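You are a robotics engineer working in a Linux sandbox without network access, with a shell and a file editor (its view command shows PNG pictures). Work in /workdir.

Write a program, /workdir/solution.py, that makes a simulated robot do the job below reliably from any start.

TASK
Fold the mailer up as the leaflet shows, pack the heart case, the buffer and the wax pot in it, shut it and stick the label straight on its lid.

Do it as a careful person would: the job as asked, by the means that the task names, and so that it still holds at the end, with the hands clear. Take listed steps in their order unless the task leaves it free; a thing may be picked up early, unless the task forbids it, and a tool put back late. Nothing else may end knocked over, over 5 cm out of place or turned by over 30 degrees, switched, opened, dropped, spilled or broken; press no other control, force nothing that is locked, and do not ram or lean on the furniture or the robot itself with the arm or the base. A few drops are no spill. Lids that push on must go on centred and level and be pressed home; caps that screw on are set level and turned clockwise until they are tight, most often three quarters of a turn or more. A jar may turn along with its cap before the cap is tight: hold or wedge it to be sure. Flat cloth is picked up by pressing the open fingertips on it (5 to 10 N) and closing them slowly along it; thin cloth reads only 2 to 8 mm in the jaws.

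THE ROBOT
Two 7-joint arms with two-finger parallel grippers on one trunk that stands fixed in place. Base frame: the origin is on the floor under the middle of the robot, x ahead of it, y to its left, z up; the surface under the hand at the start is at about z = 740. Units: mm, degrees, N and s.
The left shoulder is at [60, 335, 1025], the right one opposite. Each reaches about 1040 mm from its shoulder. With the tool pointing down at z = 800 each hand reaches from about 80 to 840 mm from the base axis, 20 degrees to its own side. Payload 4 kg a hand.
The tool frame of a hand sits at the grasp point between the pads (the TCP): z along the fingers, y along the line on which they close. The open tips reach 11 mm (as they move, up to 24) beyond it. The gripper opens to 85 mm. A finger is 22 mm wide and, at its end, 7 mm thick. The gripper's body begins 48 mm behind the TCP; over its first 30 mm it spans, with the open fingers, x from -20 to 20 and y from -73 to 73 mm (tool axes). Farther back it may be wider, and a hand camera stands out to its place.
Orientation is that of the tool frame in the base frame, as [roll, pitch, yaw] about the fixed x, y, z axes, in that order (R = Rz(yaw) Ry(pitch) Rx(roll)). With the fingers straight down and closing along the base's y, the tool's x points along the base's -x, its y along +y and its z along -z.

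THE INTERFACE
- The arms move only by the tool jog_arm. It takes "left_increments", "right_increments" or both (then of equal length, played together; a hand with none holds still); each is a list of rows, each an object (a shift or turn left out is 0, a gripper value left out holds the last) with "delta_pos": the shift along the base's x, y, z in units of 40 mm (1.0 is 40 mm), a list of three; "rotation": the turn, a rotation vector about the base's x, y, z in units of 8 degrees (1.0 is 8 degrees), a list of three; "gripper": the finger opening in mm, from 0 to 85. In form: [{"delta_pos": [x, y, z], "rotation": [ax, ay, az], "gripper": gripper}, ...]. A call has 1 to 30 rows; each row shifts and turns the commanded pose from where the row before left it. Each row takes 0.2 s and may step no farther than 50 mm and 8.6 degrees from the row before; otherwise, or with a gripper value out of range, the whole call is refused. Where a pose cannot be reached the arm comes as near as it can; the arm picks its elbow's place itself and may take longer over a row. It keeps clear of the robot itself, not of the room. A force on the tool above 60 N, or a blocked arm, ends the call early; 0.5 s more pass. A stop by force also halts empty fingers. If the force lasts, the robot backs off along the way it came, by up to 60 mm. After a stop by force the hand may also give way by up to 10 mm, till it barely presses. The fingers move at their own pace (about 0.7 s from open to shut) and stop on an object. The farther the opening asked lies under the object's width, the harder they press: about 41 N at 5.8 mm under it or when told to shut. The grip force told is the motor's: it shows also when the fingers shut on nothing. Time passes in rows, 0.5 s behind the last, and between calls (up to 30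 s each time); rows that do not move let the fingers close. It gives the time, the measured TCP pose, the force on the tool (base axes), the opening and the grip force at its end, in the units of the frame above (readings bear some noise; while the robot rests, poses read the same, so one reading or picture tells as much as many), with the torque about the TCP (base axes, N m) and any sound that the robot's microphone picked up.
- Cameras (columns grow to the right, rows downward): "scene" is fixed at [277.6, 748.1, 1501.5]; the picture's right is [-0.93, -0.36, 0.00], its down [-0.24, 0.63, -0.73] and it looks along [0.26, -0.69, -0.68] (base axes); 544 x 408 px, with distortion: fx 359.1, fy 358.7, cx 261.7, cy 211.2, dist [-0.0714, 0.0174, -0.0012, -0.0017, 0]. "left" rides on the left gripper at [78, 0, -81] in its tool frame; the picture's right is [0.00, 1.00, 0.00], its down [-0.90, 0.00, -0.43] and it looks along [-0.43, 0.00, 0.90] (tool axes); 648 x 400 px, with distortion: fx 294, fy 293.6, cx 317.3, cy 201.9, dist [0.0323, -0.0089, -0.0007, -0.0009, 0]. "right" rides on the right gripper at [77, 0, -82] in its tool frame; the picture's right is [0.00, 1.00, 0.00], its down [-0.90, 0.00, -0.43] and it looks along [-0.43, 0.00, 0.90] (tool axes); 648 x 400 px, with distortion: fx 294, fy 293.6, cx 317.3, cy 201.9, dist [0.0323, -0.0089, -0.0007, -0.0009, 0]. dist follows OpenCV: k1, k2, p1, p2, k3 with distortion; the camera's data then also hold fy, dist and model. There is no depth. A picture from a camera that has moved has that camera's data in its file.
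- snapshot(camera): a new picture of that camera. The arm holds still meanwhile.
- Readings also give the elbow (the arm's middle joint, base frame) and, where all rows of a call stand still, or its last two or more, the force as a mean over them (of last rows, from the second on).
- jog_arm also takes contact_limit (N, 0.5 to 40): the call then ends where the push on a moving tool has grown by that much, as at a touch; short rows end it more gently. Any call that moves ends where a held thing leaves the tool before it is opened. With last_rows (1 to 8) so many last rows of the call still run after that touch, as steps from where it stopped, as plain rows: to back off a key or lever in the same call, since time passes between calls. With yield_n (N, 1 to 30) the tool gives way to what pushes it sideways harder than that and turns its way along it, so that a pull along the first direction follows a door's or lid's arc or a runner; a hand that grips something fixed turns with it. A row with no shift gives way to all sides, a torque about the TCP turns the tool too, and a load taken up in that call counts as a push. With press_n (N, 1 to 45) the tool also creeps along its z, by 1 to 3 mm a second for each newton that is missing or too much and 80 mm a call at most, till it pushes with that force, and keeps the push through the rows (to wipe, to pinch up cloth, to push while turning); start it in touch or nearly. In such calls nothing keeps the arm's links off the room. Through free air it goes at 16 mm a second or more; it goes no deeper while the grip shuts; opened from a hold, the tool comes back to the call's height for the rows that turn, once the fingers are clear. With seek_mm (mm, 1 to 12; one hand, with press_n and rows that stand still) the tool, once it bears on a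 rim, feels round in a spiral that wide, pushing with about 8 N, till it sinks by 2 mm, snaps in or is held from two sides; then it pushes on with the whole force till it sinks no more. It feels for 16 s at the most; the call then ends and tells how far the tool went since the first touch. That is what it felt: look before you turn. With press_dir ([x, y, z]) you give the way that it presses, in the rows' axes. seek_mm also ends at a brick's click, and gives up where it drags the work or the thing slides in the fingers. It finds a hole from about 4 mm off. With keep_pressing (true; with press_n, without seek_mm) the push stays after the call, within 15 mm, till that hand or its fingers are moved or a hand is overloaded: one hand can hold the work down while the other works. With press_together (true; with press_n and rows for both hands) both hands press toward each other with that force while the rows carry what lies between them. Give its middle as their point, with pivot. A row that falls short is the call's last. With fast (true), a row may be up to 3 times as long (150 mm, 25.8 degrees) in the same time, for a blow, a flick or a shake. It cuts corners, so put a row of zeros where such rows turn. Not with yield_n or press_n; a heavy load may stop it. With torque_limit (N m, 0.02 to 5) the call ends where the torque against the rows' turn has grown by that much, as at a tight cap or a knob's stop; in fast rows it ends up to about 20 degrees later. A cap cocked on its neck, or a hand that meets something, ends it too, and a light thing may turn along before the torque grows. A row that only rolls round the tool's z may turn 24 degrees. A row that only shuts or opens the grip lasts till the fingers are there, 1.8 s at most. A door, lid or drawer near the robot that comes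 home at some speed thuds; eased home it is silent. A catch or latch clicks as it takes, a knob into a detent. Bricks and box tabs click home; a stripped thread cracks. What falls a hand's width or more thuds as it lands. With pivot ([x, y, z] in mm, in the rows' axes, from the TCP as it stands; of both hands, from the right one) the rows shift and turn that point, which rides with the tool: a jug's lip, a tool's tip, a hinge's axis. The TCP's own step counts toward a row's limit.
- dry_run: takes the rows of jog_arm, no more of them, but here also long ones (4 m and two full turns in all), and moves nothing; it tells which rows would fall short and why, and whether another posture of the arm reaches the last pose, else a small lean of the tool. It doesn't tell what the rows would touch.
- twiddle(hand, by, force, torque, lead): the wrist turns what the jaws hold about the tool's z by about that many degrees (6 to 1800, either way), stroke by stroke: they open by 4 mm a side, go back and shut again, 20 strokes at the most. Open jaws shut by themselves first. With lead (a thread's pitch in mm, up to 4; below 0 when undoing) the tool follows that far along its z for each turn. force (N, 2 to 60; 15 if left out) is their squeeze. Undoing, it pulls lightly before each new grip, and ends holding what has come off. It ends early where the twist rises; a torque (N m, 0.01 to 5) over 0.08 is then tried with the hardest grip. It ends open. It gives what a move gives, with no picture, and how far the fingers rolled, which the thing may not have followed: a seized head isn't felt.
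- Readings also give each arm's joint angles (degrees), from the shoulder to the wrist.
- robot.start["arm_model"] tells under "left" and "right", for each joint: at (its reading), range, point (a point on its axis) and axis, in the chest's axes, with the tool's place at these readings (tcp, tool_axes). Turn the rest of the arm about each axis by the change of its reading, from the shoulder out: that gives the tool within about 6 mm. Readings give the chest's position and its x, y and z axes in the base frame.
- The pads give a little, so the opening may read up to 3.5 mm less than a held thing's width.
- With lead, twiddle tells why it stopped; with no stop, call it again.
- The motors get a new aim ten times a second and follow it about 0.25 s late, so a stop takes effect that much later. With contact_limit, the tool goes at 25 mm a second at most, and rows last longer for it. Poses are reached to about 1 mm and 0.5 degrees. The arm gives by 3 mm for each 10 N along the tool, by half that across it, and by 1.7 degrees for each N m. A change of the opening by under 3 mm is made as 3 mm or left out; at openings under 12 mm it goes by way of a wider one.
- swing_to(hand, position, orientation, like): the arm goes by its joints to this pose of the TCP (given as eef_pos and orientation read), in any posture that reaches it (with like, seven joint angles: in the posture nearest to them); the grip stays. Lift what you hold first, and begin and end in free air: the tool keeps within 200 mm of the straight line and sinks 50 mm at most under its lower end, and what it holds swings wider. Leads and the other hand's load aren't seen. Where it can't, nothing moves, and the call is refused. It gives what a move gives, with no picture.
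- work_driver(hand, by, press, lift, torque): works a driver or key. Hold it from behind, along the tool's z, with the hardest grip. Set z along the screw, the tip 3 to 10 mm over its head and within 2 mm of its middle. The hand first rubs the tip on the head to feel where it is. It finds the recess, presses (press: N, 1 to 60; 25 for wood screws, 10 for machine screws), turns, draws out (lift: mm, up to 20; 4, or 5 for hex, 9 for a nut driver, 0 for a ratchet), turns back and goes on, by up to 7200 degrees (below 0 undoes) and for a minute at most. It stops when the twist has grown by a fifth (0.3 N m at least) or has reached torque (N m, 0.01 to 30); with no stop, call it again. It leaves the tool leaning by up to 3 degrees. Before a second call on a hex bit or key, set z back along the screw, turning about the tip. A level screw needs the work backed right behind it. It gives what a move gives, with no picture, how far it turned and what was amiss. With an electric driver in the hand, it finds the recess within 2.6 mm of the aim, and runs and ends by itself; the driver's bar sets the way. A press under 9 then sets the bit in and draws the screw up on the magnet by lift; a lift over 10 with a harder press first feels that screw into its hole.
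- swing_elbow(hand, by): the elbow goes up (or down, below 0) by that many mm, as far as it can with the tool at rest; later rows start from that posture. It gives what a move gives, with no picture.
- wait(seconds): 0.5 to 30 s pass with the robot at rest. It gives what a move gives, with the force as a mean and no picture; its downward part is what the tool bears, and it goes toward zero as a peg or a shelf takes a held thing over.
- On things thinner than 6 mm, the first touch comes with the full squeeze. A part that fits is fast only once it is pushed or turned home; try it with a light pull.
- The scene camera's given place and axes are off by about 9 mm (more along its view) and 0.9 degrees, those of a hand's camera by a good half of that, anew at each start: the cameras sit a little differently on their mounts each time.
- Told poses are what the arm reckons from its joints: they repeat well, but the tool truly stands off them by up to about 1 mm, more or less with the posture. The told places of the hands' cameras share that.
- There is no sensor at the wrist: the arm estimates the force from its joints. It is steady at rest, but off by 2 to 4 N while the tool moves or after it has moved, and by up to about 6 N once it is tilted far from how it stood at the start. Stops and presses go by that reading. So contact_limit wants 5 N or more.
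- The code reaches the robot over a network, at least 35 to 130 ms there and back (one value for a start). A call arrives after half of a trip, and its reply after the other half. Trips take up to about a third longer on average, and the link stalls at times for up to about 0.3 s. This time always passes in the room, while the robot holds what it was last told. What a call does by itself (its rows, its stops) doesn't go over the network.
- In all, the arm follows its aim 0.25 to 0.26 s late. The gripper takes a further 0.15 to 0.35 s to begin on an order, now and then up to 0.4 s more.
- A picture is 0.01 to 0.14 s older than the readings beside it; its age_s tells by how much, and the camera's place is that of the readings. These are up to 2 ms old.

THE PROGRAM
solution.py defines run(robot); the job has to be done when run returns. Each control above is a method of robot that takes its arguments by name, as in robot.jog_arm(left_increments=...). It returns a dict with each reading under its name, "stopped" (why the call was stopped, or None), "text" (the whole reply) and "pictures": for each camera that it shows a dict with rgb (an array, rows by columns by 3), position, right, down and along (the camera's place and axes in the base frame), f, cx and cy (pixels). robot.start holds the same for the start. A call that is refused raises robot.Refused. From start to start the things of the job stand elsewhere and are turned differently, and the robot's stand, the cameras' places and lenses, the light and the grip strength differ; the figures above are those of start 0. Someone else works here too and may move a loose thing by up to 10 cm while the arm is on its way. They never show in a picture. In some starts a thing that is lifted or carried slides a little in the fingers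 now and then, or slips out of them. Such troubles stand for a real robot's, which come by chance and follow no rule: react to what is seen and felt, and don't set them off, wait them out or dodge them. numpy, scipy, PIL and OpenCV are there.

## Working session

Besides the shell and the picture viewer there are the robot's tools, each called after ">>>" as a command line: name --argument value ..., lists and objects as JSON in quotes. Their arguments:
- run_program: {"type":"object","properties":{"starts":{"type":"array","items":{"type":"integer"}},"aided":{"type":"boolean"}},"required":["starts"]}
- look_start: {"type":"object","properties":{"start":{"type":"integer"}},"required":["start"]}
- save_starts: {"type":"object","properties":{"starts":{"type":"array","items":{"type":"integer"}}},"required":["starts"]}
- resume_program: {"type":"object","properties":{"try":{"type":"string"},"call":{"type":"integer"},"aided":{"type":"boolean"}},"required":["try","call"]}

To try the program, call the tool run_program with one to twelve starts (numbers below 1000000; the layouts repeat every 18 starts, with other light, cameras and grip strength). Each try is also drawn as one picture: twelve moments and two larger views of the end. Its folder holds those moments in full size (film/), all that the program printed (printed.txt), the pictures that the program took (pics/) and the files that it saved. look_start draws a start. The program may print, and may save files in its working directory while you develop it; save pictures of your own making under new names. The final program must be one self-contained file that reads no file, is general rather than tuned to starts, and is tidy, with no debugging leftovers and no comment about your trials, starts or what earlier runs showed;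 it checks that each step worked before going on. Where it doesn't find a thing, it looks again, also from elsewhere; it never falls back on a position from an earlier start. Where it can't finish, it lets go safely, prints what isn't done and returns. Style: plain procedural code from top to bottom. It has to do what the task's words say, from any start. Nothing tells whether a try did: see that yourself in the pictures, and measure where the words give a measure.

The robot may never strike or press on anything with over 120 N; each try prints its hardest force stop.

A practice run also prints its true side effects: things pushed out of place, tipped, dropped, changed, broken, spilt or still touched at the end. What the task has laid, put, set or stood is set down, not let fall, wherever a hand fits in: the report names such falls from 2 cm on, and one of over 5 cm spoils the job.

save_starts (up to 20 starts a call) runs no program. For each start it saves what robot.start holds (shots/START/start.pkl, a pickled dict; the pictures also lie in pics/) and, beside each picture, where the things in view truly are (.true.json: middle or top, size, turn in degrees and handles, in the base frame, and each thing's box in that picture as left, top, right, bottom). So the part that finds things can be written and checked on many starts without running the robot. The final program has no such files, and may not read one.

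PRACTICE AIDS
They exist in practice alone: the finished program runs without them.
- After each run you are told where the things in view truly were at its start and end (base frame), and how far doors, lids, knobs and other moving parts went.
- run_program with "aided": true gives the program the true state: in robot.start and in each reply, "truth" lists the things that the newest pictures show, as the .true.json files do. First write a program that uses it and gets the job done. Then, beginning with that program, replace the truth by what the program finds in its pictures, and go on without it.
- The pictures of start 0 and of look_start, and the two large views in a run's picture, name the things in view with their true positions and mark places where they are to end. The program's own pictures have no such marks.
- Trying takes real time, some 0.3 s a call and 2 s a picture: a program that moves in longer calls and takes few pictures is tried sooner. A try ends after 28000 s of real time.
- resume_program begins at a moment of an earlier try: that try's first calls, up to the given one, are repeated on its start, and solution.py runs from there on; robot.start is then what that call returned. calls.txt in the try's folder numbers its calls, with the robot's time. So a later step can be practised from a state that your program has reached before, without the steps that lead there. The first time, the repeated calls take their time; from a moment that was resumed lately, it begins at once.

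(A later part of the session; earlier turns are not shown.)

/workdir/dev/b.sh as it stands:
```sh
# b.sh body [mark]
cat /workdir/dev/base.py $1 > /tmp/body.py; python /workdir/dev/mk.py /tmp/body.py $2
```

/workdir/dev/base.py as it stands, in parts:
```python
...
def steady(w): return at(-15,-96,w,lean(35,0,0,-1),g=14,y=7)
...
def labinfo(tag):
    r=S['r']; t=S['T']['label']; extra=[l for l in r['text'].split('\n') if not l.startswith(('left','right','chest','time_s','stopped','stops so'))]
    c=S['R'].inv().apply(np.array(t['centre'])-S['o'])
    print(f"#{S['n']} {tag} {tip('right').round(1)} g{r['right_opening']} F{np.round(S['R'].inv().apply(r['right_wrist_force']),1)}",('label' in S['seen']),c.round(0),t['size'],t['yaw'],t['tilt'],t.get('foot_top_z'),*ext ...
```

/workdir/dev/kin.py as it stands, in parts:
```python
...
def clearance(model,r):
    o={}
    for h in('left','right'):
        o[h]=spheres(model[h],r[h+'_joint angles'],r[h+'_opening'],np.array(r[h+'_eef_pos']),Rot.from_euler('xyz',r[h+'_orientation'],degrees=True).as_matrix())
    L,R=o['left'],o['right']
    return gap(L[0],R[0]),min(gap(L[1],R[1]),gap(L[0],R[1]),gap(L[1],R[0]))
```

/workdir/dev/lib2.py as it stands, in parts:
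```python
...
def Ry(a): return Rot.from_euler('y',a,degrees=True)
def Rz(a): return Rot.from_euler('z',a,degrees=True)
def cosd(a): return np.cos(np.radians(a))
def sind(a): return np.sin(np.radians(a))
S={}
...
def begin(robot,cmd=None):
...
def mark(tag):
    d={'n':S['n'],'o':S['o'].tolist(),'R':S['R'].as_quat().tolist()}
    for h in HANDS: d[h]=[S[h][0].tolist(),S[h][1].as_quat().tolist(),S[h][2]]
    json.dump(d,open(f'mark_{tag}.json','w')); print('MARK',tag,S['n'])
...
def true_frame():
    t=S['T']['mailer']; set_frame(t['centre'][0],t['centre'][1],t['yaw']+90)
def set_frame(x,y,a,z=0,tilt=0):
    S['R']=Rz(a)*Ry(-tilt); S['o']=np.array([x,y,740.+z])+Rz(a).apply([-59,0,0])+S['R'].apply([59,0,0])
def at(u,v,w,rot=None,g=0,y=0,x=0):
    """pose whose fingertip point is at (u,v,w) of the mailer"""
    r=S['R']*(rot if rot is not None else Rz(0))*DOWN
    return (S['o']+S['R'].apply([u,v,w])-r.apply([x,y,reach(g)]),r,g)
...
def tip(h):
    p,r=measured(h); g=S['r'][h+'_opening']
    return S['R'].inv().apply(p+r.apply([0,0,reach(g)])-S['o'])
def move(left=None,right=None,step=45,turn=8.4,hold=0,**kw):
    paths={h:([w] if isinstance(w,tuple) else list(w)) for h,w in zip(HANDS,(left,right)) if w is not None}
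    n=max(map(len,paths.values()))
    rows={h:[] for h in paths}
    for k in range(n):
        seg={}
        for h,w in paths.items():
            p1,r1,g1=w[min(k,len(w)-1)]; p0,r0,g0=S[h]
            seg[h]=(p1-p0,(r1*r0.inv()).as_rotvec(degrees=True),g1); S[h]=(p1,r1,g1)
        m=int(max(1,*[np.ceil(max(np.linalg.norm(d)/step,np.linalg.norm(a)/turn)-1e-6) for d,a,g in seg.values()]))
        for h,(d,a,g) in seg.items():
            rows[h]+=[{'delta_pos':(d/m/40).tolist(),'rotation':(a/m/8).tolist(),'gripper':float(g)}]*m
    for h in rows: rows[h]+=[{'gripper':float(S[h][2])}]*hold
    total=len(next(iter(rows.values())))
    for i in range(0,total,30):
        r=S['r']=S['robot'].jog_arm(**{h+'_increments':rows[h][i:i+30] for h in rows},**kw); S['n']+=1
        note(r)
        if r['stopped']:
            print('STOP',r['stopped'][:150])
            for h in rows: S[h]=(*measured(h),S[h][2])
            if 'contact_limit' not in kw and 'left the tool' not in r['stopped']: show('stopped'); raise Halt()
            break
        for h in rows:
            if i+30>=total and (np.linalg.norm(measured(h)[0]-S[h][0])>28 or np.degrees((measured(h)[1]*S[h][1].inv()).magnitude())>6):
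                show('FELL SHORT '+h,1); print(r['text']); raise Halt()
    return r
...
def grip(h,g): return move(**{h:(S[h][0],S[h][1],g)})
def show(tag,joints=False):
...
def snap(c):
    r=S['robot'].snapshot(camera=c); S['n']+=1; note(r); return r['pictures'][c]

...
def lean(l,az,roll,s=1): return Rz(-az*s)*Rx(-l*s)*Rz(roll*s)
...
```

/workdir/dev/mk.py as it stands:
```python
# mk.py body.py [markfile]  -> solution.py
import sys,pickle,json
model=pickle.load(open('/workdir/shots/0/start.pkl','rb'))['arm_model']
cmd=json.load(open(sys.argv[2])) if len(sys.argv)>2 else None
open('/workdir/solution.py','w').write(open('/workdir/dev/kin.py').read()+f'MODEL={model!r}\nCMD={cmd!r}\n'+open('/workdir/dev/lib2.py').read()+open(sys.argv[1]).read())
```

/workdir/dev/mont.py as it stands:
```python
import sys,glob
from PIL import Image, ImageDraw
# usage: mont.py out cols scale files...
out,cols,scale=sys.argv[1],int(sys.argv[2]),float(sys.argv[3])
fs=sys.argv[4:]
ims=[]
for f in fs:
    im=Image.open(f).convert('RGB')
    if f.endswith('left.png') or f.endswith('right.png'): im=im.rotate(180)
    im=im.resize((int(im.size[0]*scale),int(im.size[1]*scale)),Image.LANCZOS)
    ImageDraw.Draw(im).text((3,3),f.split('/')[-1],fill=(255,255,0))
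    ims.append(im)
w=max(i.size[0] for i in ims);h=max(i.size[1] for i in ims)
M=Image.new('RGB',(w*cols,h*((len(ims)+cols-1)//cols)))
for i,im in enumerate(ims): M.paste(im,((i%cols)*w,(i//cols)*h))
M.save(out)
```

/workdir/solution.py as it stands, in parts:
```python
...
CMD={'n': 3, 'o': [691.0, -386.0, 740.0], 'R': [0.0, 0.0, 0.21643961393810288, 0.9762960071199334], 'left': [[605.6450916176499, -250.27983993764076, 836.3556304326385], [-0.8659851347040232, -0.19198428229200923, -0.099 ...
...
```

View /tmp/a.png

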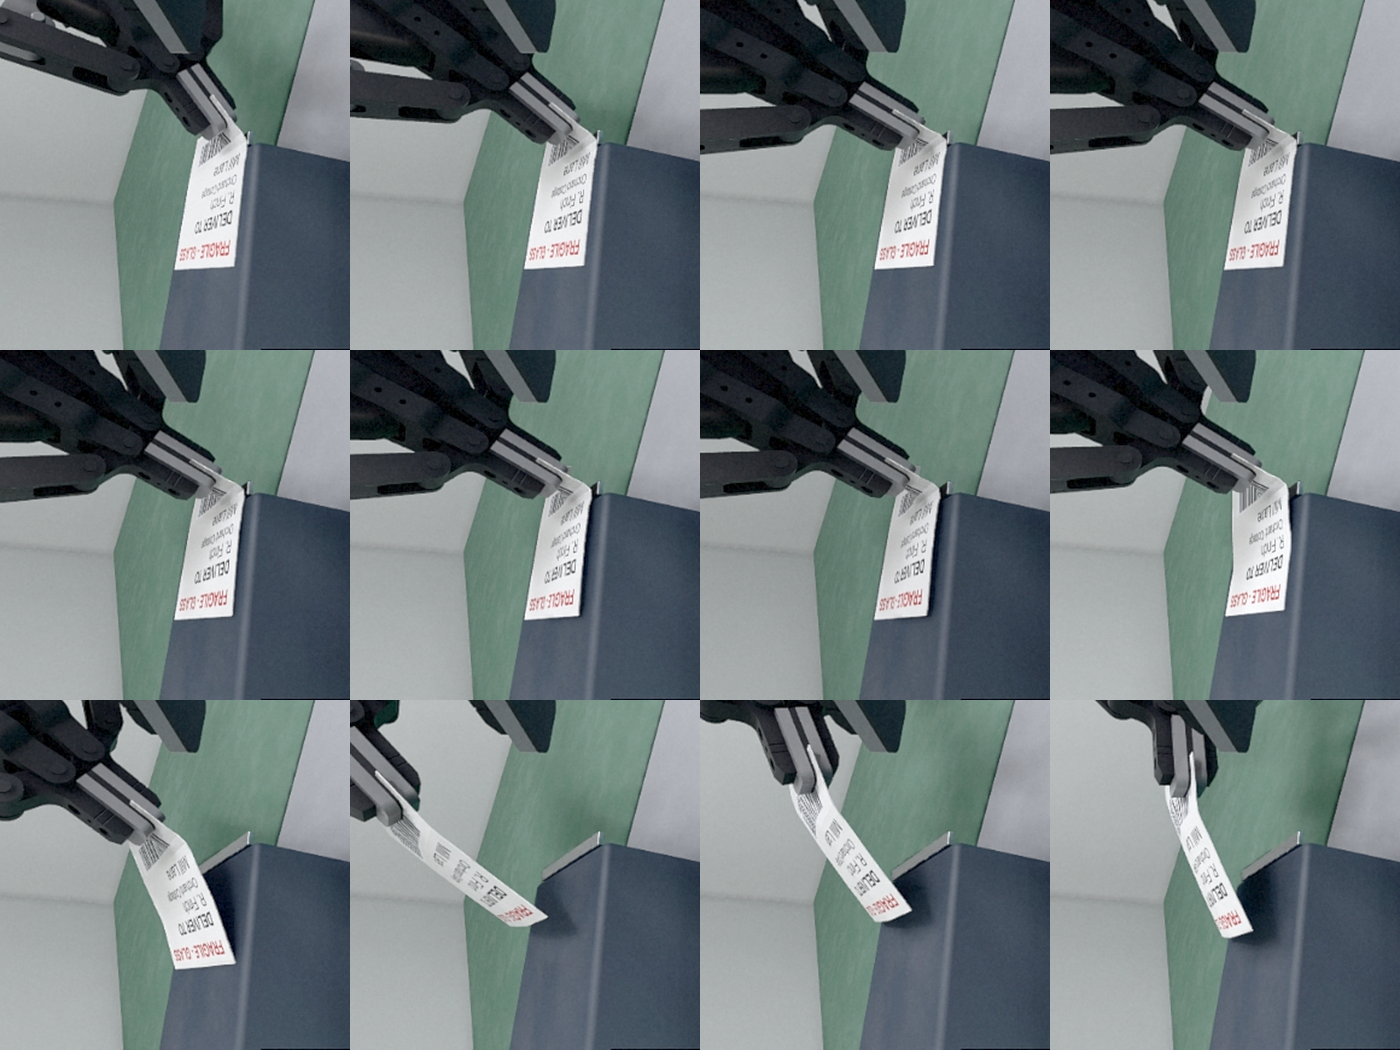

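```bash
cd /workdir; cat >> dev/base.py <<'EOF'
def labgrip(a,u,w,az=0,g=0,r=13,v=34):
    """gripped tile at angle a, its hinge at (u,w)"""
    return at(u-r*cosd(a),v,w+r*sind(a),Ry(a)*Rz(az)*Ry(-90)*Rz(-90),g=g)
def fetch_label():
    t=S['T']['label']; set_frame(t['centre'][0],t['centre'][1],t['yaw']+90)
    move(right=[at(-110,34,190,Ry(-40)*Rz(-45),g=32),labgrip(28,-55,83,g=32)]); show('front',1)
    move(right=labgrip(28,-15.2,75,g=32),step=15); grip('right',0); labinfo('grip')
    move(right=labgrip(68,-15.2,75),turn=6)
    move(right=[labgrip(68,15.1-30.3*cosd(b),75+30.3*sind(b)) for b in(15,30,45,60)]+[labgrip(68,15,130),labgrip(60,15,200)],step=8); labinfo('peeled')
EOF
cat > dev/t1.py <<'EOF'
def run(robot):
    begin(robot,CMD); true_frame(); box=S['o'],S['R']
    try:
        move(right=steady(130),left=at(10,150,170,lean(45,0,180),g=0))
        fetch_label()
        S['o'],S['R']=box
        move(right=labgrip(55,0,190,10,v=14)); show('over',1); snap('left'); labinfo('over'); mark('over')
        for u,w in[(-5,140),(-5,130),(-3,118)]+[(17.1-30.3*cosd(b),78+30.3*sind(b)) for b in(55,40,25,12,0)]:
            move(right=labgrip(55,u,w,10,v=14),step=8); snap('left'); labinfo(f'{u:.0f} {w:.0f}')
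        mark('laid')
    except Halt: pass
EOF
sh dev/b.sh dev/t1.py runs/053_start0/mark_shut.json
```

```text
(no output)
```

>>> resume_program --try "053_start0" --call 108 --aided true

```text
start 0: the program ran to its end; ended at 266 s after 24 calls; force stops 0; side effects: none; picture: runs/061_start0/film.png
truly, at the start (base frame, mm): mailer middle [517.0, -25.0, 741.0], turned -106.0 degrees; heart case middle [440.0, 416.0, 748.0], turned 170.0 degrees; mailer inside top [520.0, -26.0, 743.0], turned -106.0 degrees; buffer middle [646.0, 325.0, 748.0], turned 115.0 degrees; wax pot middle [730.0, 192.0, 748.0], turned 25.0 degrees; label middle [691.0, -386.0, 815.0], turned -65.0 degrees; mailer right outer wall middle [478.0, -155.0, 741.0], turned to -0.0 degrees (shut 90.0, open 0.0); mailer right wall top middle [467.0, -194.0, 741.0], turned to 0.0 degrees (shut 90.0, open 0.0); mailer right back ear middle [573.0, -168.0, 741.0], turned to 0.0 degrees (shut 90.0, open 0.0); mailer right inner wall middle [455.0, -233.0, 741.0], turned to 0.0 degrees (shut 90.0, open 0.0); mailer right front ear middle [391.0, -114.0, 741.0], turned to -0.0 degrees (shut 90.0, open 0.0); mailer back wall middle [609.0, -52.0, 741.0], turned to -0.0 degrees (shut 90.0, open 0.0); mailer right lid wing middle [667.0, -189.0, 741.0], turned to 0.0 degrees (shut 90.0, open 0.0); mailer left front ear middle [460.0, 119.0, 741.0], turned to -0.0 degrees (shut 90.0, open 0.0); mailer front wall middle [424.0, 2.0, 741.0], turned to -0.0 degrees (shut 90.0, open 0.0); mailer lid middle [700.0, -79.0, 741.0], turned to -0.0 degrees (shut 90.0, open 0.0)
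truly, at the end (base frame, mm): heart case middle [440.0, 416.0, 748.0], turned 170.0 degrees; buffer middle [646.0, 325.0, 748.0], turned 115.0 degrees; wax pot middle [730.0, 192.0, 748.0], turned 25.0 degrees; label middle [691.0, -386.0, 815.0], turned -65.0 degrees; mailer lid middle [487.0, -15.0, 814.0], turned to 91.3 degrees (shut 90.0, open 0.0); mailer tuck flap middle [430.0, -18.0, 778.0], turned to 88.3 degrees (shut 90.0, open 0.0); mailer front wall middle [427.0, -18.0, 779.0], turned to 89.4 degrees (shut 90.0, open 0.0); mailer left wall top middle [481.0, 80.0, 817.0], turned to 86.8 degrees (shut 90.0, open 0.0); mailer left lid wing middle [484.0, 67.0, 787.0], turned to 99.8 degrees (shut 90.0, open 0.0); mailer left front ear middle [449.0, 78.0, 778.0], turned to 89.5 degrees (shut 90.0, open 0.0); mailer left inner wall middle [482.0, 76.0, 780.0], turned to 92.7 degrees (shut 90.0, open 0.0); mailer right wall top middle [491.0, -110.0, 817.0], turned to 83.6 degrees (shut 90.0, open 0.0); mailer back wall middle [545.0, -12.0, 779.0], turned to 91.0 degrees (shut 90.0, open 0.0); mailer left outer wall middle [481.0, 83.0, 779.0], turned to 89.6 degrees (shut 90.0, open 0.0); mailer right inner wall middle [491.0, -106.0, 780.0], turned to 95.8 degrees (shut 90.0, open 0.0); mailer right outer wall middle [491.0, -114.0, 779.0], turned to 89.7 degrees (shut 90.0, open 0.0)
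truly, parts that move: mailer right outer wall turns from 90 (shut) to 0 (open) degrees: -0 at the start, -0 to 90.3 on the way, 89.7 at the end; mailer right wall top turns from 90 (shut) to 0 (open) degrees: 0 at the start, 0 to 83.7 on the way, 83.6 at the end; mailer right back ear turns from 90 (shut) to 0 (open) degrees: 0 at the start, 0 to 0 on the way, 0 at the end; mailer right inner wall turns from 90 (shut) to 0 (open) degrees: 0 at the start, 0 to 95.8 on the way, 95.8 at the end; mailer right front ear turns from 90 (shut) to 0 (open) degrees: -0 at the start, -0 to 90 on the way, 89.5 at the end; mailer back wall turns from 90 (shut) to 0 (open) degrees: -0 at the start, -0 to 91 on the way, 91 at the end; mailer right lid wing turns from 90 (shut) to 0 (open) degrees: 0 at the start, 0 to 99.9 on the way, 99.7 at the end; mailer left front ear turns from 90 (shut) to 0 (open) degrees: -0 at the start, -0 to 89.5 on the way, 89.5 at the end
#110 t244 front: L[36.2,557.1,169.5] g0.0 F[2,0,-3] R[-64.7,33.6,102.5] g31.9 F[-1,0,0] gap 465/556
      [-10, 31, -6, 109, -54, 56, 40][272, 374, 1386] [-63, 60, -44, 126, 43, -32, 118][220, -655, 1239]
      [486, -15, 741] 3.0 0 bw=91 lbe=90 lfe=90 liw=93 llw=100 low=90 lwt=87 lid=91 tf=88
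#112 grip [-24.5  33.7  94.6] g0.0 F[-0.4  2.7  0.1] True [ 0.  0. 75.] [100.0, 91.0, 0.0] -65.0 0 [814.0, 816.0]
#114 peeled [  9.2  34.  224.6] g0.0 F[-0.7  0.4  1.5] True [ 0.  0. 75.] [100.0, 91.0, 0.0] -65.0 0 [814.0, 816.0]
#115 t257 over: L[10.1,148.7,169.3] g0.0 F[1,1,-4] R[-6.2,13.9,214.1] g0.0 F[0,2,2] gap 114/263
      [-10, 31, -6, 109, -54, 56, 40][272, 374, 1385] [51, 16, 3, 116, 50, 22, 5][136, -244, 1430]
      [486, -15, 741] 3.0 0 fw=89 lbe=90 lfe=90 liw=93 llw=100 low=90 lwt=87 lid=91 rwt=84 tf=88
#116 over [ -6.2  13.9 214.1] g0.0 F[0.  2.2 2.3] True [ 185. -381.   75.] [100.0, 91.0, 0.0] -65.0 0 [814.0, 816.0]
MARK over 116
#118 -5 140 [-11.   14.8 165.3] g0.0 F[-2.4  0.9  2.3] True [ 185. -381.   75.] [100.0, 91.0, 0.0] -65.0 0 [814.0, 816.0]
#120 -5 130 [-10.8  15.  154.3] g0.0 F[-0.1 -0.5  1.2] True [ 185. -381.   75.] [100.0, 91.0, 0.0] -65.0 0 [814.0, 816.0]
#122 -3 118 [ -8.2  15.  143.1] g0.0 F[-0.1  0.5  0.8] True [ 185. -381.   75.] [100.0, 91.0, 0.0] -65.0 0 [814.0, 816.0]
#124 -0 103 [ -5.7  15.2 127.8] g0.0 F[-0.6  0.7  0.5] True [ 185. -381.   75.] [100.0, 91.0, 0.0] -65.0 0 [814.0, 816.0]
#126 -6 97 [-11.6  14.7 122.6] g0.0 F[ 0.2 -0.   1. ] True [ 185. -381.   75.] [100.0, 91.0, 0.0] -65.0 0 [814.0, 816.0]
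#128 -10 91 [-15.4  15.  115.7] g0.0 F[-2.2  2.  -1.5] True [ 185. -381.   75.] [100.0, 91.0, 0.0] -65.0 0 [814.0, 816.0]
#130 -13 84 [-17.4  14.8 109.5] g0.0 F[0.5 1.3 0.8] True [ 185. -381.   75.] [100.0, 91.0, 0.0] -65.0 0 [814.0, 816.0]
#132 -13 78 [-18.6  14.9 102.9] g0.0 F[-0.6  0.1  0.5] True [ 185. -381.   75.] [100.0, 91.0, 0.0] -65.0 0 [814.0, 816.0]
MARK laid 132
```

```bash
cd /workdir; sed -i 's/            for h in rows: S\[h\]=(\*measured(h),S\[h\]\[2\])/            for h in HANDS: S[h]=(*measured(h),S[h][2])/' dev/lib2.py; sed -i "s/begin(robot,CMD); true_frame(); box=S\['o'\],S\['R'\]/begin(robot,CMD); true_frame(); box=S['o'],S['R']; S['right']=(*measured('right'),14)/" dev/t1.py; sh dev/b.sh dev/t1.py runs/053_start0/mark_shut.json; grep -n "for h in HANDS: S\[h\]=(\*" dev/lib2.py
```

```text
65:            for h in HANDS: S[h]=(*measured(h),S[h][2])
```

>>> resume_program --try "053_start0" --call 108 --aided true

```text
start 0: the program ran to its end; ended at 265 s after 24 calls; force stops 0; side effects: pk label is still touched; picture: runs/062_start0/film.png
truly, at the start (base frame, mm): mailer middle [517.0, -25.0, 741.0], turned -106.0 degrees; heart case middle [440.0, 416.0, 748.0], turned 170.0 degrees; mailer inside top [520.0, -26.0, 743.0], turned -106.0 degrees; buffer middle [646.0, 325.0, 748.0], turned 115.0 degrees; wax pot middle [730.0, 192.0, 748.0], turned 25.0 degrees; label middle [691.0, -386.0, 815.0], turned -65.0 degrees; mailer right outer wall middle [478.0, -155.0, 741.0], turned to -0.0 degrees (shut 90.0, open 0.0); mailer right wall top middle [467.0, -194.0, 741.0], turned to 0.0 degrees (shut 90.0, open 0.0); mailer right back ear middle [573.0, -168.0, 741.0], turned to 0.0 degrees (shut 90.0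, open 0.0); mailer right inner wall middle [455.0, -233.0, 741.0], turned to 0.0 degrees (shut 90.0, open 0.0); mailer right front ear middle [391.0, -114.0, 741.0], turned to -0.0 degrees (shut 90.0, open 0.0); mailer back wall middle [609.0, -52.0, 741.0], turned to -0.0 degrees (shut 90.0, open 0.0); mailer right lid wing middle [667.0, -189.0, 741.0], turned to 0.0 degrees (shut 90.0, open 0.0); mailer left front ear middle [460.0, 119.0, 741.0], turned to -0.0 degrees (shut 90.0, open 0.0); mailer front wall middle [424.0, 2.0, 741.0], turned to -0.0 degrees (shut 90.0, open 0.0); mailer lid middle [700.0, -79.0, 741.0], turned to -0.0 degrees (shut 90.0, open 0.0)
truly, at the end (base frame, mm): heart case middle [440.0, 416.0, 748.0], turned 170.0 degrees; buffer middle [646.0, 325.0, 748.0], turned 115.0 degrees; wax pot middle [730.0, 192.0, 748.0], turned 25.0 degrees; label middle [494.0, -32.0, 830.0], turned -81.0 degrees; mailer lid middle [487.0, -15.0, 814.0], turned to 91.4 degrees (shut 90.0, open 0.0); mailer tuck flap middle [430.0, -18.0, 778.0], turned to 88.3 degrees (shut 90.0, open 0.0); mailer front wall middle [427.0, -18.0, 779.0], turned to 89.4 degrees (shut 90.0, open 0.0); mailer left wall top middle [482.0, 80.0, 817.0], turned to 86.7 degrees (shut 90.0, open 0.0); mailer left lid wing middle [484.0, 67.0, 787.0], turned to 99.8 degrees (shut 90.0, open 0.0); mailer left front ear middle [449.0, 78.0, 778.0], turned to 89.5 degrees (shut 90.0, open 0.0); mailer left inner wall middle [482.0, 76.0, 780.0], turned to 92.7 degrees (shut 90.0, open 0.0); mailer right wall top middle [491.0, -110.0, 817.0], turned to 83.6 degrees (shut 90.0, open 0.0); mailer back wall middle [545.0, -12.0, 779.0], turned to 90.9 degrees (shut 90.0, open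 0.0); mailer left outer wall middle [482.0, 83.0, 779.0], turned to 89.6 degrees (shut 90.0, open 0.0); mailer right inner wall middle [491.0, -107.0, 780.0], turned to 95.8 degrees (shut 90.0, open 0.0); mailer right outer wall middle [491.0, -114.0, 779.0], turned to 89.7 degrees (shut 90.0, open 0.0)
truly, parts that move: mailer right outer wall turns from 90 (shut) to 0 (open) degrees: -0 at the start, -0 to 89.7 on the way, 89.7 at the end; mailer right wall top turns from 90 (shut) to 0 (open) degrees: 0 at the start, 0 to 83.6 on the way, 83.6 at the end; mailer right back ear turns from 90 (shut) to 0 (open) degrees: 0 at the start, 0 to 0 on the way, 0 at the end; mailer right inner wall turns from 90 (shut) to 0 (open) degrees: 0 at the start, 0 to 95.8 on the way, 95.8 at the end; mailer right front ear turns from 90 (shut) to 0 (open) degrees: -0 at the start, -0 to 89.5 on the way, 89.5 at the end; mailer back wall turns from 90 (shut) to 0 (open) degrees: -0 at the start, -0 to 91 on the way, 90.9 at the end; mailer right lid wing turns from 90 (shut) to 0 (open) degrees: 0 at the start, 0 to 99.7 on the way, 99.7 at the end; mailer left front ear turns from 90 (shut) to 0 (open) degrees: -0 at the start, -0 to 89.5 on the way, 89.5 at the end
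#110 t244 front: L[36.5,556.4,170.0] g0.0 F[1,1,-3] R[-66.7,34.0,87.6] g31.9 F[-1,0,0] gap 465/556
      [-10, 31, -6, 109, -54, 56, 40][272, 373, 1386] [-61, 60, -42, 126, 43, -32, 117][230, -649, 1240]
      [486, -15, 741] 3.0 0 bw=91 fw=89 lfe=90 liw=93 low=90 lwt=87 lid=91 rlw=100 rwt=84 tf=88
#112 grip [-25.3  34.6  81.3] g0.4 F[1.4 1.6 2.4] True [ 2. -1. 82.] [100.0, 91.0, 0.0] -65.0 0 [814.0, 830.0]
#114 peeled [  8.6  34.4 210.3] g0.4 F[-1.1  1.7 -0.5] True [ 17.   0. 183.] [100.0, 91.0, 0.0] -69.0 66 [880.0, 966.0]
#115 t256 over: L[10.5,148.5,169.8] g0.0 F[0,2,-3] R[-7.8,14.4,200.4] g0.4 F[-1,1,3] gap 109/265
      [-10, 31, -6, 109, -54, 56, 40][272, 374, 1385] [53, 17, 7, 117, 46, 19, 8][138, -234, 1427]
      [486, -15, 741] 3.0 0 bw=91 fw=89 lfe=90 liw=93 low=90 lwt=87 lid=91 riw=96 rlw=100 rwt=84 tf=88
#116 over [ -7.8  14.4 200.4] g0.4 F[-0.9  0.6  2.5] True [  6. -16. 168.] [100.0, 91.0, 0.0] -85.0 62 [860.0, 956.0]
MARK over 116
#118 -5 140 [-12.4  13.7 149.7] g0.4 F[0.1 0.5 2.5] True [  7. -16. 121.] [100.0, 91.0, 0.0] -82.0 57 [817.0, 906.0]
#120 -5 130 [-12.4  14.8 140.2] g0.4 F[-1.   1.3 -0.2] True [ 12. -17. 117.] [100.0, 91.0, 0.0] -81.0 47 [817.0, 896.0]
#122 -3 118 [-10.3  14.9 129.1] g0.4 F[-0.7  1.6  2. ] True [ 17. -16. 111.] [100.0, 91.0, 0.0] -79.0 36 [817.0, 884.0]
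#124 -0 103 [ -7.9  14.6 113. ] g0.4 F[-0.1  0.3  1.8] True [ 21. -17. 102.] [100.0, 91.0, 0.0] -79.0 22 [815.0, 868.0]
#126 -6 97 [-13.3  14.4 106.7] g0.4 F[0.8 1.1 1.3] True [ 16. -18. 100.] [100.0, 91.0, 0.0] -80.0 17 [817.0, 863.0]
#128 -10 91 [-17.8  14.9 101.3] g0.4 F[0.  0.2 1.2] True [ 11. -18.  97.] [100.0, 91.0, 0.0] -80.0 12 [818.0, 857.0]
#130 -13 84 [-19.7  14.7  94.7] g0.4 F[-0.1  0.6  1.5] True [  9. -18.  93.] [100.0, 91.0, 0.0] -80.0 6 [817.0, 850.0]
#132 -13 78 [-21.1  14.6  89.5] g0.4 F[-0.3  1.1  3.8] True [  7. -17.  90.] [100.0, 91.0, 0.0] -81.0 2 [814.0, 845.0]
MARK laid 132
```

```bash
cd /workdir; python dev/mont.py /tmp/a.png 3 0.8 $(ls runs/062_start0/pics/*_left.png | tail -9)
```

```text
(no output)
```

View /tmp/a.png

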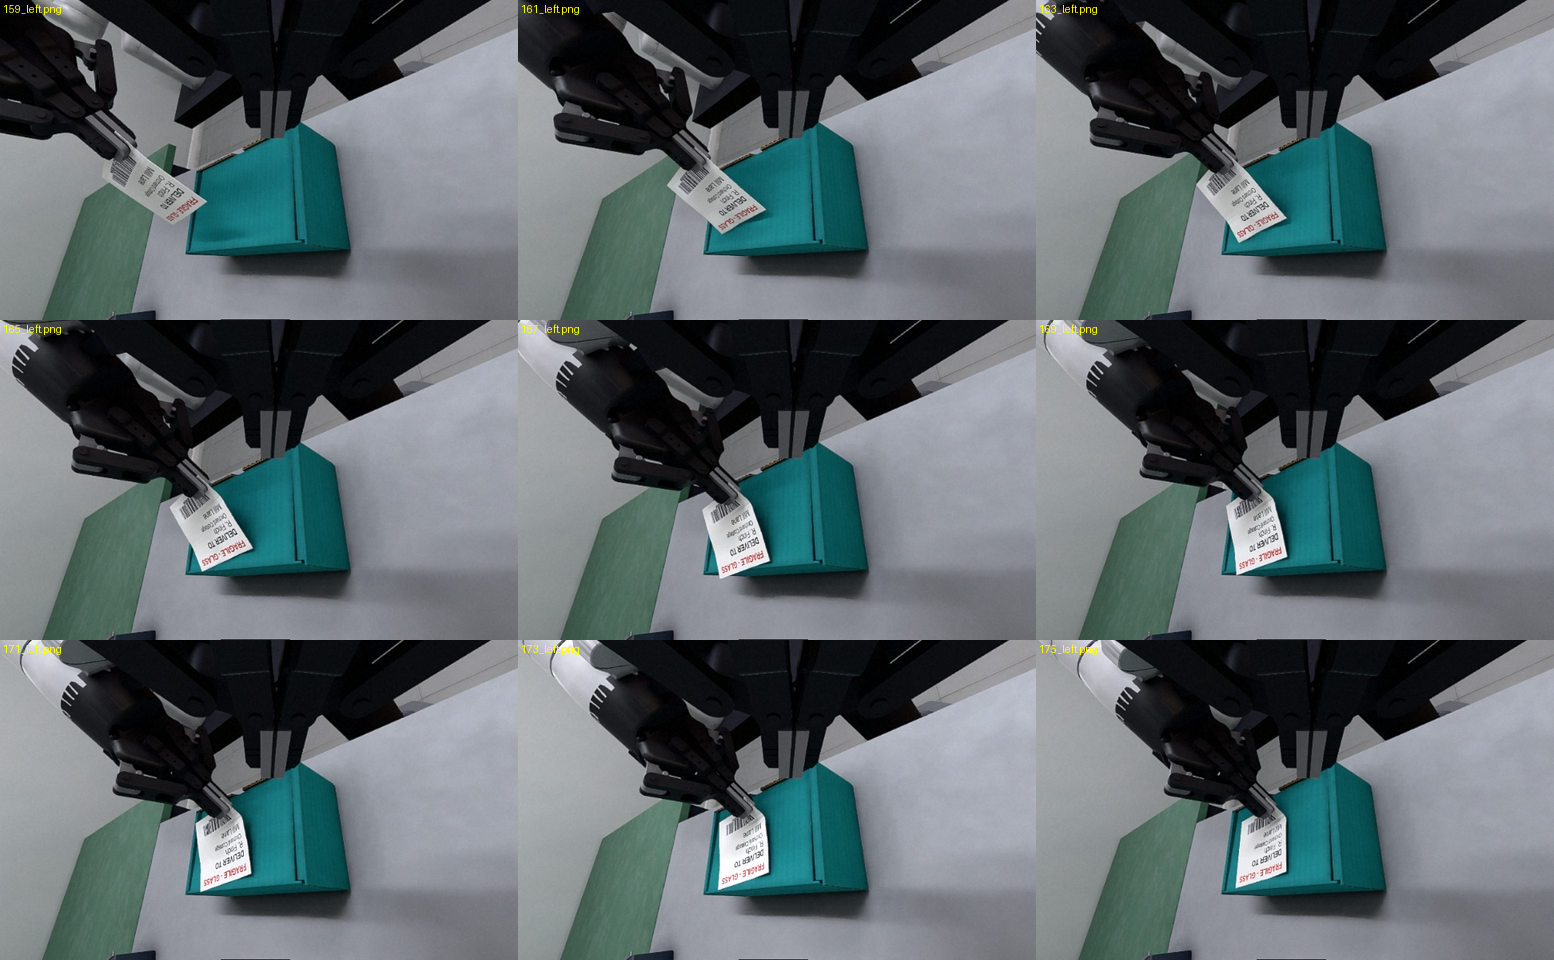

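```bash
cd /workdir; cat >> dev/base.py <<'EOF'
def dab(u,v,l=30,az=25,deep=5,stay=False):
    R=lean(l,az,180)
    move(left=[at(u,v,88,R)]); move(left=at(u,v,79-deep,R),step=5,hold=1)
    print('   dab',u,v,tip('left').round(1),np.round(S['r']['left_wrist_force']),'gap %.0f/%.0f'%clearance(S['model'],S['r']),S['T']['mailer']['centre'])
    if not stay: move(left=at(u,v,88,R))
EOF
cat > dev/t1.py <<'EOF'
def run(robot):
    begin(robot,CMD)
    try:
        move(right=[labgrip(55,-13,84,10,v=14),labgrip(50,-11,84,0,v=14),labgrip(45,-13,78,0,v=14)],turn=3); snap('left'); labinfo('laid')
        move(left=at(32,60,110,lean(35,-30,180))); show('near',1)
        dab(32,13,35,-30); labinfo('dab'); dab(32,-20,35,-30); dab(32,-53,35,-30); dab(8,-53,40,-30); dab(8,-20,40,-30); dab(10,13,40,-30,stay=True); labinfo('dab'); mark('dabbed')
        move(right=labgrip(45,-13,78,0,v=14,g=12,r=15)); labinfo('open'); snap('left')
        for r in(20,26,34,45,70):
            move(right=labgrip(45,-13,78,0,v=14,g=12,r=r),step=4); labinfo(f'out {r}'); snap('left')
        move(right=at(-60,-150,200,g=12),left=at(10,13,100,lean(30,0,180))); snap('left'); labinfo('clear')
        for v in(13,-20,-53): dab(-28,v,20,0)
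        move(left=at(0,60,170,lean(20,0,180),g=60)); snap('left'); labinfo('done')
    except Halt: pass
EOF
sh dev/b.sh dev/t1.py runs/062_start0/mark_laid.json
```

```text
(no output)
```

>>> resume_program --try "062_start0" --call 132 --aided true

```text
start 0: the program ran to its end; ended at 282 s after 13 calls; force stops 0; side effects: pk label is still touched; picture: runs/063_start0/film.png
truly, at the start (base frame, mm): mailer middle [517.0, -25.0, 741.0], turned -106.0 degrees; heart case middle [440.0, 416.0, 748.0], turned 170.0 degrees; mailer inside top [520.0, -26.0, 743.0], turned -106.0 degrees; buffer middle [646.0, 325.0, 748.0], turned 115.0 degrees; wax pot middle [730.0, 192.0, 748.0], turned 25.0 degrees; label middle [691.0, -386.0, 815.0], turned -65.0 degrees; mailer right outer wall middle [478.0, -155.0, 741.0], turned to -0.0 degrees (shut 90.0, open 0.0); mailer right wall top middle [467.0, -194.0, 741.0], turned to 0.0 degrees (shut 90.0, open 0.0); mailer right back ear middle [573.0, -168.0, 741.0], turned to 0.0 degrees (shut 90.0, open 0.0); mailer right inner wall middle [455.0, -233.0, 741.0], turned to 0.0 degrees (shut 90.0, open 0.0); mailer right front ear middle [391.0, -114.0, 741.0], turned to -0.0 degrees (shut 90.0, open 0.0); mailer back wall middle [609.0, -52.0, 741.0], turned to -0.0 degrees (shut 90.0, open 0.0); mailer right lid wing middle [667.0, -189.0, 741.0], turned to 0.0 degrees (shut 90.0, open 0.0); mailer left front ear middle [460.0, 119.0, 741.0], turned to -0.0 degrees (shut 90.0, open 0.0); mailer front wall middle [424.0, 2.0, 741.0], turned to -0.0 degrees (shut 90.0, open 0.0); mailer lid middle [700.0, -79.0, 741.0], turned to -0.0 degrees (shut 90.0, open 0.0)
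truly, at the end (base frame, mm): mailer middle [471.0, -18.0, 746.0], turned -89.0 degrees; heart case middle [440.0, 416.0, 748.0], turned 170.0 degrees; buffer middle [646.0, 325.0, 748.0], turned 115.0 degrees; wax pot middle [730.0, 192.0, 748.0], turned 25.0 degrees; label middle [479.0, -32.0, 832.0], turned -84.0 degrees; mailer lid middle [473.0, -15.0, 820.0], turned to 89.9 degrees (shut 90.0, open 0.0); mailer tuck flap middle [415.0, -17.0, 787.0], turned to 89.8 degrees (shut 90.0, open 0.0); mailer front wall middle [412.0, -17.0, 786.0], turned to 89.3 degrees (shut 90.0, open 0.0); mailer right wall top middle [474.0, -110.0, 825.0], turned to 83.4 degrees (shut 90.0, open 0.0); mailer back wall middle [530.0, -16.0, 782.0], turned to 91.0 degrees (shut 90.0, open 0.0); mailer right inner wall middle [473.0, -108.0, 788.0], turned to 96.0 degrees (shut 90.0, open 0.0); mailer left wall top middle [472.0, 80.0, 819.0], turned to 86.6 degrees (shut 90.0, open 0.0); mailer left lid wing middle [472.0, 66.0, 790.0], turned to 99.6 degrees (shut 90.0, open 0.0); mailer right outer wall middle [473.0, -115.0, 787.0], turned to 89.7 degrees (shut 90.0, open 0.0); mailer left front ear middle [438.0, 78.0, 781.0], turned to 89.5 degrees (shut 90.0, open 0.0); mailer left inner wall middle [471.0, 75.0, 782.0], turned to 92.8 degrees (shut 90.0, open 0.0)
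truly, parts that move: mailer right outer wall turns from 90 (shut) to 0 (open) degrees: -0 at the start, -0 to 89.7 on the way, 89.7 at the end; mailer right wall top turns from 90 (shut) to 0 (open) degrees: 0 at the start, 0 to 83.6 on the way, 83.4 at the end; mailer right back ear turns from 90 (shut) to 0 (open) degrees: 0 at the start, 0 to 0 on the way, 0 at the end; mailer right inner wall turns from 90 (shut) to 0 (open) degrees: 0 at the start, 0 to 96 on the way, 96 at the end; mailer right front ear turns from 90 (shut) to 0 (open) degrees: -0 at the start, -0 to 89.5 on the way, 89.5 at the end; mailer back wall turns from 90 (shut) to 0 (open) degrees: -0 at the start, -0 to 91 on the way, 91 at the end; mailer right lid wing turns from 90 (shut) to 0 (open) degrees: 0 at the start, 0 to 99.7 on the way, 99.7 at the end; mailer left front ear turns from 90 (shut) to 0 (open) degrees: -0 at the start, -0 to 89.5 on the way, 89.5 at the end
#134 laid [-21.8  14.8  86.6] g0.4 F[ 1.5 -0.3  2.7] True [  4. -22.  87.] [100.0, 91.0, 0.0] -87.0 2 [816.0, 839.0]
#135 t270 near: L[32.6,59.0,109.3] g0.0 F[3,3,-3] R[-21.9,15.0,86.3] g0.4 F[1,-1,1] gap 38/148
      [12, 30, -10, 119, -79, 16, 23][268, 293, 1389] [82, 40, 28, 124, 101, 21, -68][102, -61, 1346]
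      [485, -19, 743] -3.0 1 bw=91 fw=89 liw=93 llw=100 low=90 lwt=87 lid=92 rfe=90 riw=96 rwt=84 tf=88
   dab 32 13 [32.9 11.9 79.5] [-1.  5.  6.] gap -2/97 [485.0, -19.0, 742.0]
#138 dab [-22.   15.   86.7] g0.4 F[-1.6  0.5 -0.5] True [  4. -21.  88.] [100.0, 91.0, 0.0] -87.0 1 [817.0, 839.0]
   dab 32 -20 [ 36.7 -12.6  79.8] [11. 16. 16.] gap -5/97 [482.0, -23.0, 741.0]
   dab 32 -53 [ 35.4 -43.9  80.3] [16. 14. 32.] gap -8/89 [479.0, -18.0, 741.0]
#145 t282 FELL SHORT left: L[28.7,-50.6,95.2] g0.0 F[36,19,-3] ROT6 R[-36.4,19.0,91.0] g0.4 F[-34,-17,0] ROT5 gap -9/88
      [30, 37, 0, 115, -114, 22, 41][282, 209, 1361] [83, 40, 24, 128, 111, 28, -78][98, -61, 1346]
      [471, -17, 746] 1.0 3 bw=91 fw=89 liw=93 llw=100 lwt=87 lid=90 rfe=90 riw=96 row=90 rwt=83 tf=90
time_s: 281.6
left_eef_pos: [509.5, -50.2, 853.1]
left_orientation: [138.7, 5.4, 35.6]
left_wrist_force: [35.1, 21.3, -2.6]
left_wrist_torque: [-1.9, 2.88, -3.6]
left_opening: 0.0
left_finger_force: 33.1
left_joint angles: [29.7, 37.0, -0.2, 114.7, -113.6, 21.6, 41.0]
left_elbow: [281.9, 209.0, 1361.0]
right_eef_pos: [430.8, 0.4, 846.9]
right_orientation: [131.5, 0.8, 96.0]
right_wrist_force: [-33.2, -19.0, 0.1]
right_wrist_torque: [1.69, -2.76, -0.09]
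right_opening: 0.4
right_finger_force: 33.3
right_joint angles: [83.3, 39.8, 24.5, 127.9, 110.9, 28.2, -78.4]
right_elbow: [98.0, -61.0, 1345.9]
left joints allow a turn about the tool's z of: [140.0, -280.0]
chest position: [0.1, 0.0, 1025.0]
chest axes: [[1.0, 0.0, 0.0], [0.0, 1.0, 0.0], [0.0, 0.0, 1.0]]
```

```bash
cd /workdir; cat >> dev/base.py <<'EOF'
def dab(u,v,deep=4):
    R=lean(10,0,0,-1)
    move(right=[at(u,v,87,R)]); move(right=at(u,v,78-deep,R),step=5,hold=1)
    print('   dab',u,v,tip('right').round(1),np.round(S['r']['right_wrist_force']),'gap %.0f/%.0f'%clearance(S['model'],S['r']),S['T']['mailer']['centre'])
    move(right=at(u,v,87,R))
def lay_label():
    LH=lean(45,-10,180)
    move(left=at(10,80,100,LH),right=labgrip(55,23,150,v=14)); move(left=at(10,76,71,LH),step=6); show('hold',1)
    for u,w,a in[(23,132,55),(10,122,55),(-1,110,55),(-8,98,53),(-12,87,50),(-13.2,80,48),(-13.2,77.5,48)]:
        move(right=labgrip(a,u,w,v=14),step=8); labinfo(f'{u:.0f} {w:.0f}')
    snap('left'); mark('laid')
    move(right=labgrip(48,-13.2,78,v=14,g=12,r=17)); labinfo('open'); snap('left')
    for r in(22,28,34,45,70):
        move(right=labgrip(48,-13.2,78,v=14,g=12,r=r),step=4); labinfo(f'out {r}'); snap('left')
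    move(right=at(-20,-30,130,lean(10,0,0,-1),g=0)); snap('left'); labinfo('clear'); show('clear',1)
    for u,v in[(2,-20),(2,13),(32,13),(32,-20),(32,-53),(2,-53),(-28,13),(-28,-20),(-28,-53)]: dab(u,v)
    move(right=at(0,-20,190,g=85),left=at(10,150,150,LH)); snap('right'); snap('left'); labinfo('done')
EOF
cat > dev/t1.py <<'EOF'
def run(robot):
    begin(robot,CMD)
    try:
        lay_label()
    except Halt: pass
EOF
sh dev/b.sh dev/t1.py runs/062_start0/mark_over.json
```

```text
(no output)
```

>>> resume_program --try "062_start0" --call 116 --aided true

```text
start 0: the program ran to its end; ended at 309 s after 54 calls; force stops 0; side effects: none; picture: runs/064_start0/film.png
truly, at the start (base frame, mm): mailer middle [517.0, -25.0, 741.0], turned -106.0 degrees; heart case middle [440.0, 416.0, 748.0], turned 170.0 degrees; mailer inside top [520.0, -26.0, 743.0], turned -106.0 degrees; buffer middle [646.0, 325.0, 748.0], turned 115.0 degrees; wax pot middle [730.0, 192.0, 748.0], turned 25.0 degrees; label middle [691.0, -386.0, 815.0], turned -65.0 degrees; mailer right outer wall middle [478.0, -155.0, 741.0], turned to -0.0 degrees (shut 90.0, open 0.0); mailer right wall top middle [467.0, -194.0, 741.0], turned to 0.0 degrees (shut 90.0, open 0.0); mailer right back ear middle [573.0, -168.0, 741.0], turned to 0.0 degrees (shut 90.0, open 0.0); mailer right inner wall middle [455.0, -233.0, 741.0], turned to 0.0 degrees (shut 90.0, open 0.0); mailer right front ear middle [391.0, -114.0, 741.0], turned to -0.0 degrees (shut 90.0, open 0.0); mailer back wall middle [609.0, -52.0, 741.0], turned to -0.0 degrees (shut 90.0, open 0.0); mailer right lid wing middle [667.0, -189.0, 741.0], turned to 0.0 degrees (shut 90.0, open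 0.0); mailer left front ear middle [460.0, 119.0, 741.0], turned to -0.0 degrees (shut 90.0, open 0.0); mailer front wall middle [424.0, 2.0, 741.0], turned to -0.0 degrees (shut 90.0, open 0.0); mailer lid middle [700.0, -79.0, 741.0], turned to -0.0 degrees (shut 90.0, open 0.0)
truly, at the end (base frame, mm): heart case middle [440.0, 416.0, 748.0], turned 170.0 degrees; buffer middle [646.0, 325.0, 748.0], turned 115.0 degrees; wax pot middle [730.0, 192.0, 748.0], turned 25.0 degrees; label middle [483.0, -31.0, 816.0], turned -86.0 degrees; mailer left wall top middle [480.0, 86.0, 817.0], turned to 87.0 degrees (shut 90.0, open 0.0); mailer lid middle [486.0, -9.0, 814.0], turned to 91.5 degrees (shut 90.0, open 0.0); mailer left outer wall middle [480.0, 89.0, 779.0], turned to 89.6 degrees (shut 90.0, open 0.0); mailer left lid wing middle [483.0, 73.0, 787.0], turned to 99.7 degrees (shut 90.0, open 0.0); mailer right wall top middle [492.0, -104.0, 817.0], turned to 83.6 degrees (shut 90.0, open 0.0); mailer left inner wall middle [480.0, 82.0, 780.0], turned to 92.4 degrees (shut 90.0, open 0.0); mailer left front ear middle [447.0, 83.0, 778.0], turned to 89.5 degrees (shut 90.0, open 0.0); mailer right lid wing middle [493.0, -91.0, 787.0], turned to 99.6 degrees (shut 90.0, open 0.0); mailer right inner wall middle [491.0, -101.0, 780.0], turned to 95.8 degrees (shut 90.0, open 0.0); mailer tuck flap middle [429.0, -13.0, 778.0], turned to 88.2 degrees (shut 90.0, open 0.0); mailer front wall middle [426.0, -13.0, 779.0], turned to 89.5 degrees (shut 90.0, open 0.0); mailer back wall middle [544.0, -6.0, 779.0], turned to 90.8 degrees (shut 90.0, open 0.0)
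truly, parts that move: mailer right outer wall turns from 90 (shut) to 0 (open) degrees: -0 at the start, -0 to 89.7 on the way, 89.7 at the end; mailer right wall top turns from 90 (shut) to 0 (open) degrees: 0 at the start, 0 to 83.6 on the way, 83.6 at the end; mailer right back ear turns from 90 (shut) to 0 (open) degrees: 0 at the start, 0 to 0 on the way, 0 at the end; mailer right inner wall turns from 90 (shut) to 0 (open) degrees: 0 at the start, 0 to 95.8 on the way, 95.8 at the end; mailer right front ear turns from 90 (shut) to 0 (open) degrees: -0 at the start, -0 to 89.5 on the way, 89.5 at the end; mailer back wall turns from 90 (shut) to 0 (open) degrees: -0 at the start, -0 to 91 on the way, 90.8 at the end; mailer right lid wing turns from 90 (shut) to 0 (open) degrees: 0 at the start, 0 to 99.7 on the way, 99.6 at the end; mailer left front ear turns from 90 (shut) to 0 (open) degrees: -0 at the start, -0 to 89.5 on the way, 89.5 at the end
, 91.0, 0.0] -87.0 33 [818.0, 874.0]
#122 -8 98 [-16.4  14.4 107.7] g0.4 F[-0.9 -0.5  1.1] True [  7. -22. 100.] [100.0, 91.0, 0.0] -87.0 22 [818.0, 862.0]
#123 -12 87 [-21.2  14.4  96.1] g0.4 F[-3.   2.5 -1.2] True [  3. -22.  94.] [100.0, 91.0, 0.0] -87.0 12 [818.0, 850.0]
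#124 -13 80 [-22.9  15.2  89.1] g0.4 F[-0.2 -0.1  0.8] True [  2. -22.  89.] [100.0, 91.0, 0.0] -87.0 6 [816.0, 842.0]
#125 -13 78 [-22.8  14.1  86.5] g0.4 F[-0.7 -1.2 -1. ] True [  2. -23.  88.] [100.0, 91.0, 0.0] -87.0 1 [816.0, 840.0]
MARK laid 126
#127 open [-24.9  14.8  90. ] g12.1 F[ 0.1 -0.5  1.8] True [ -3. -22.  87.] [100.0, 91.0, 0.0] -87.0 4 [814.0, 839.0]
#129 out 22 [-29.7  14.9  93.8] g12.1 F[ 0.1  0.4 -0.1] True [ -3. -22.  88.] [100.0, 91.0, 0.0] -87.0 5 [814.0, 842.0]
#131 out 28 [-32.4  14.6  97.9] g12.1 F[-0.5 -0.1 -0.5] True [ -3. -23.  89.] [100.0, 91.0, 0.0] -87.0 9 [814.0, 845.0]
#133 out 34 [-36.9  14.7 102.7] g12.1 F[-0.5  0.7  1.8] True [ -3. -23.  90.] [100.0, 91.0, 0.0] -87.0 9 [814.0, 845.0]
#135 out 45 [-44.6  14.6 110.4] g12.1 F[-0.7  1.9 -0.2] True [ -3. -22.  76.] [100.0, 91.0, 0.0] -87.0 2 [814.0, 818.0]
#137 out 70 [-61.3  14.8 129.5] g12.1 F[-0.6  0.6  1.9] True [ -3. -22.  76.] [100.0, 91.0, 0.0] -87.0 2 [814.0, 818.0]
#140 clear [-21.4 -29.7 130. ] g0.0 F[0.5 0.2 1.1] True [ -3. -22.  76.] [100.0, 91.0, 0.0] -87.0 2 [814.0, 818.0]
#140 t279 clear: L[10.9,74.4,79.1] g0.0 F[1,7,16] R[-21.4,-29.7,130.0] g0.0 F[1,0,1] gap 82/250
      [-7, 42, -18, 119, -84, 31, 60][336, 369, 1340] [-8, 50, -68, 94, 45, 61, 114][374, -385, 1299]
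      [486, -16, 741] 3.0 0 bw=91 fw=89 liw=92 llw=100 low=90 lwt=87 lid=92 rfe=90 riw=96 rwt=84 tf=88
   dab 2 -20 [  1.1 -19.1  76.8] [-1.  0.  6.] gap 59/223 [486.0, -16.0, 741.0]
   dab 2 13 [ 0.8 13.2 76.8] [-3. -2.  6.] gap 26/204 [486.0, -16.0, 741.0]
   dab 32 13 [31.7 13.4 78.2] [-2.  1.  6.] gap 30/207 [487.0, -16.0, 741.0]
   dab 32 -20 [ 30.9 -19.6  78. ] [-1. -1.  9.] gap 62/226 [487.0, -16.0, 741.0]
   dab 32 -53 [ 31.5 -52.4  77.9] [-2. -1.  8.] gap 94/247 [487.0, -16.0, 741.0]
   dab 2 -53 [  1.8 -52.8  77.1] [-1. -0.  6.] gap 92/245 [487.0, -16.0, 741.0]
   dab -28 13 [-29.2  13.   75.6] [-1.  0.  4.] gap 29/205 [487.0, -16.0, 741.0]
   dab -28 -20 [-29.3 -19.   75.6] [-0.  1.  4.] gap 60/223 [487.0, -16.0, 741.0]
   dab -28 -53 [-28.1 -52.8  76.1] [-2.  0.  5.] gap 93/244 [487.0, -16.0, 741.0]
#170 done [ -0.3 -19.9 191.1] g85.1 F[-0.9  0.1  0.6] True [ -4. -16.  76.] [100.0, 91.0, 0.0] -86.0 2 [814.0, 818.0]
```

```bash
cd /workdir; python dev/mont.py /tmp/a.png 3 0.8 $(ls runs/064_start0/pics/*_left.png | tail -9 | sed -n '1p;2p;4p;6p;9p') $(ls runs/064_start0/pics/*_right.png | tail -1)
```

```text
(no output)
```

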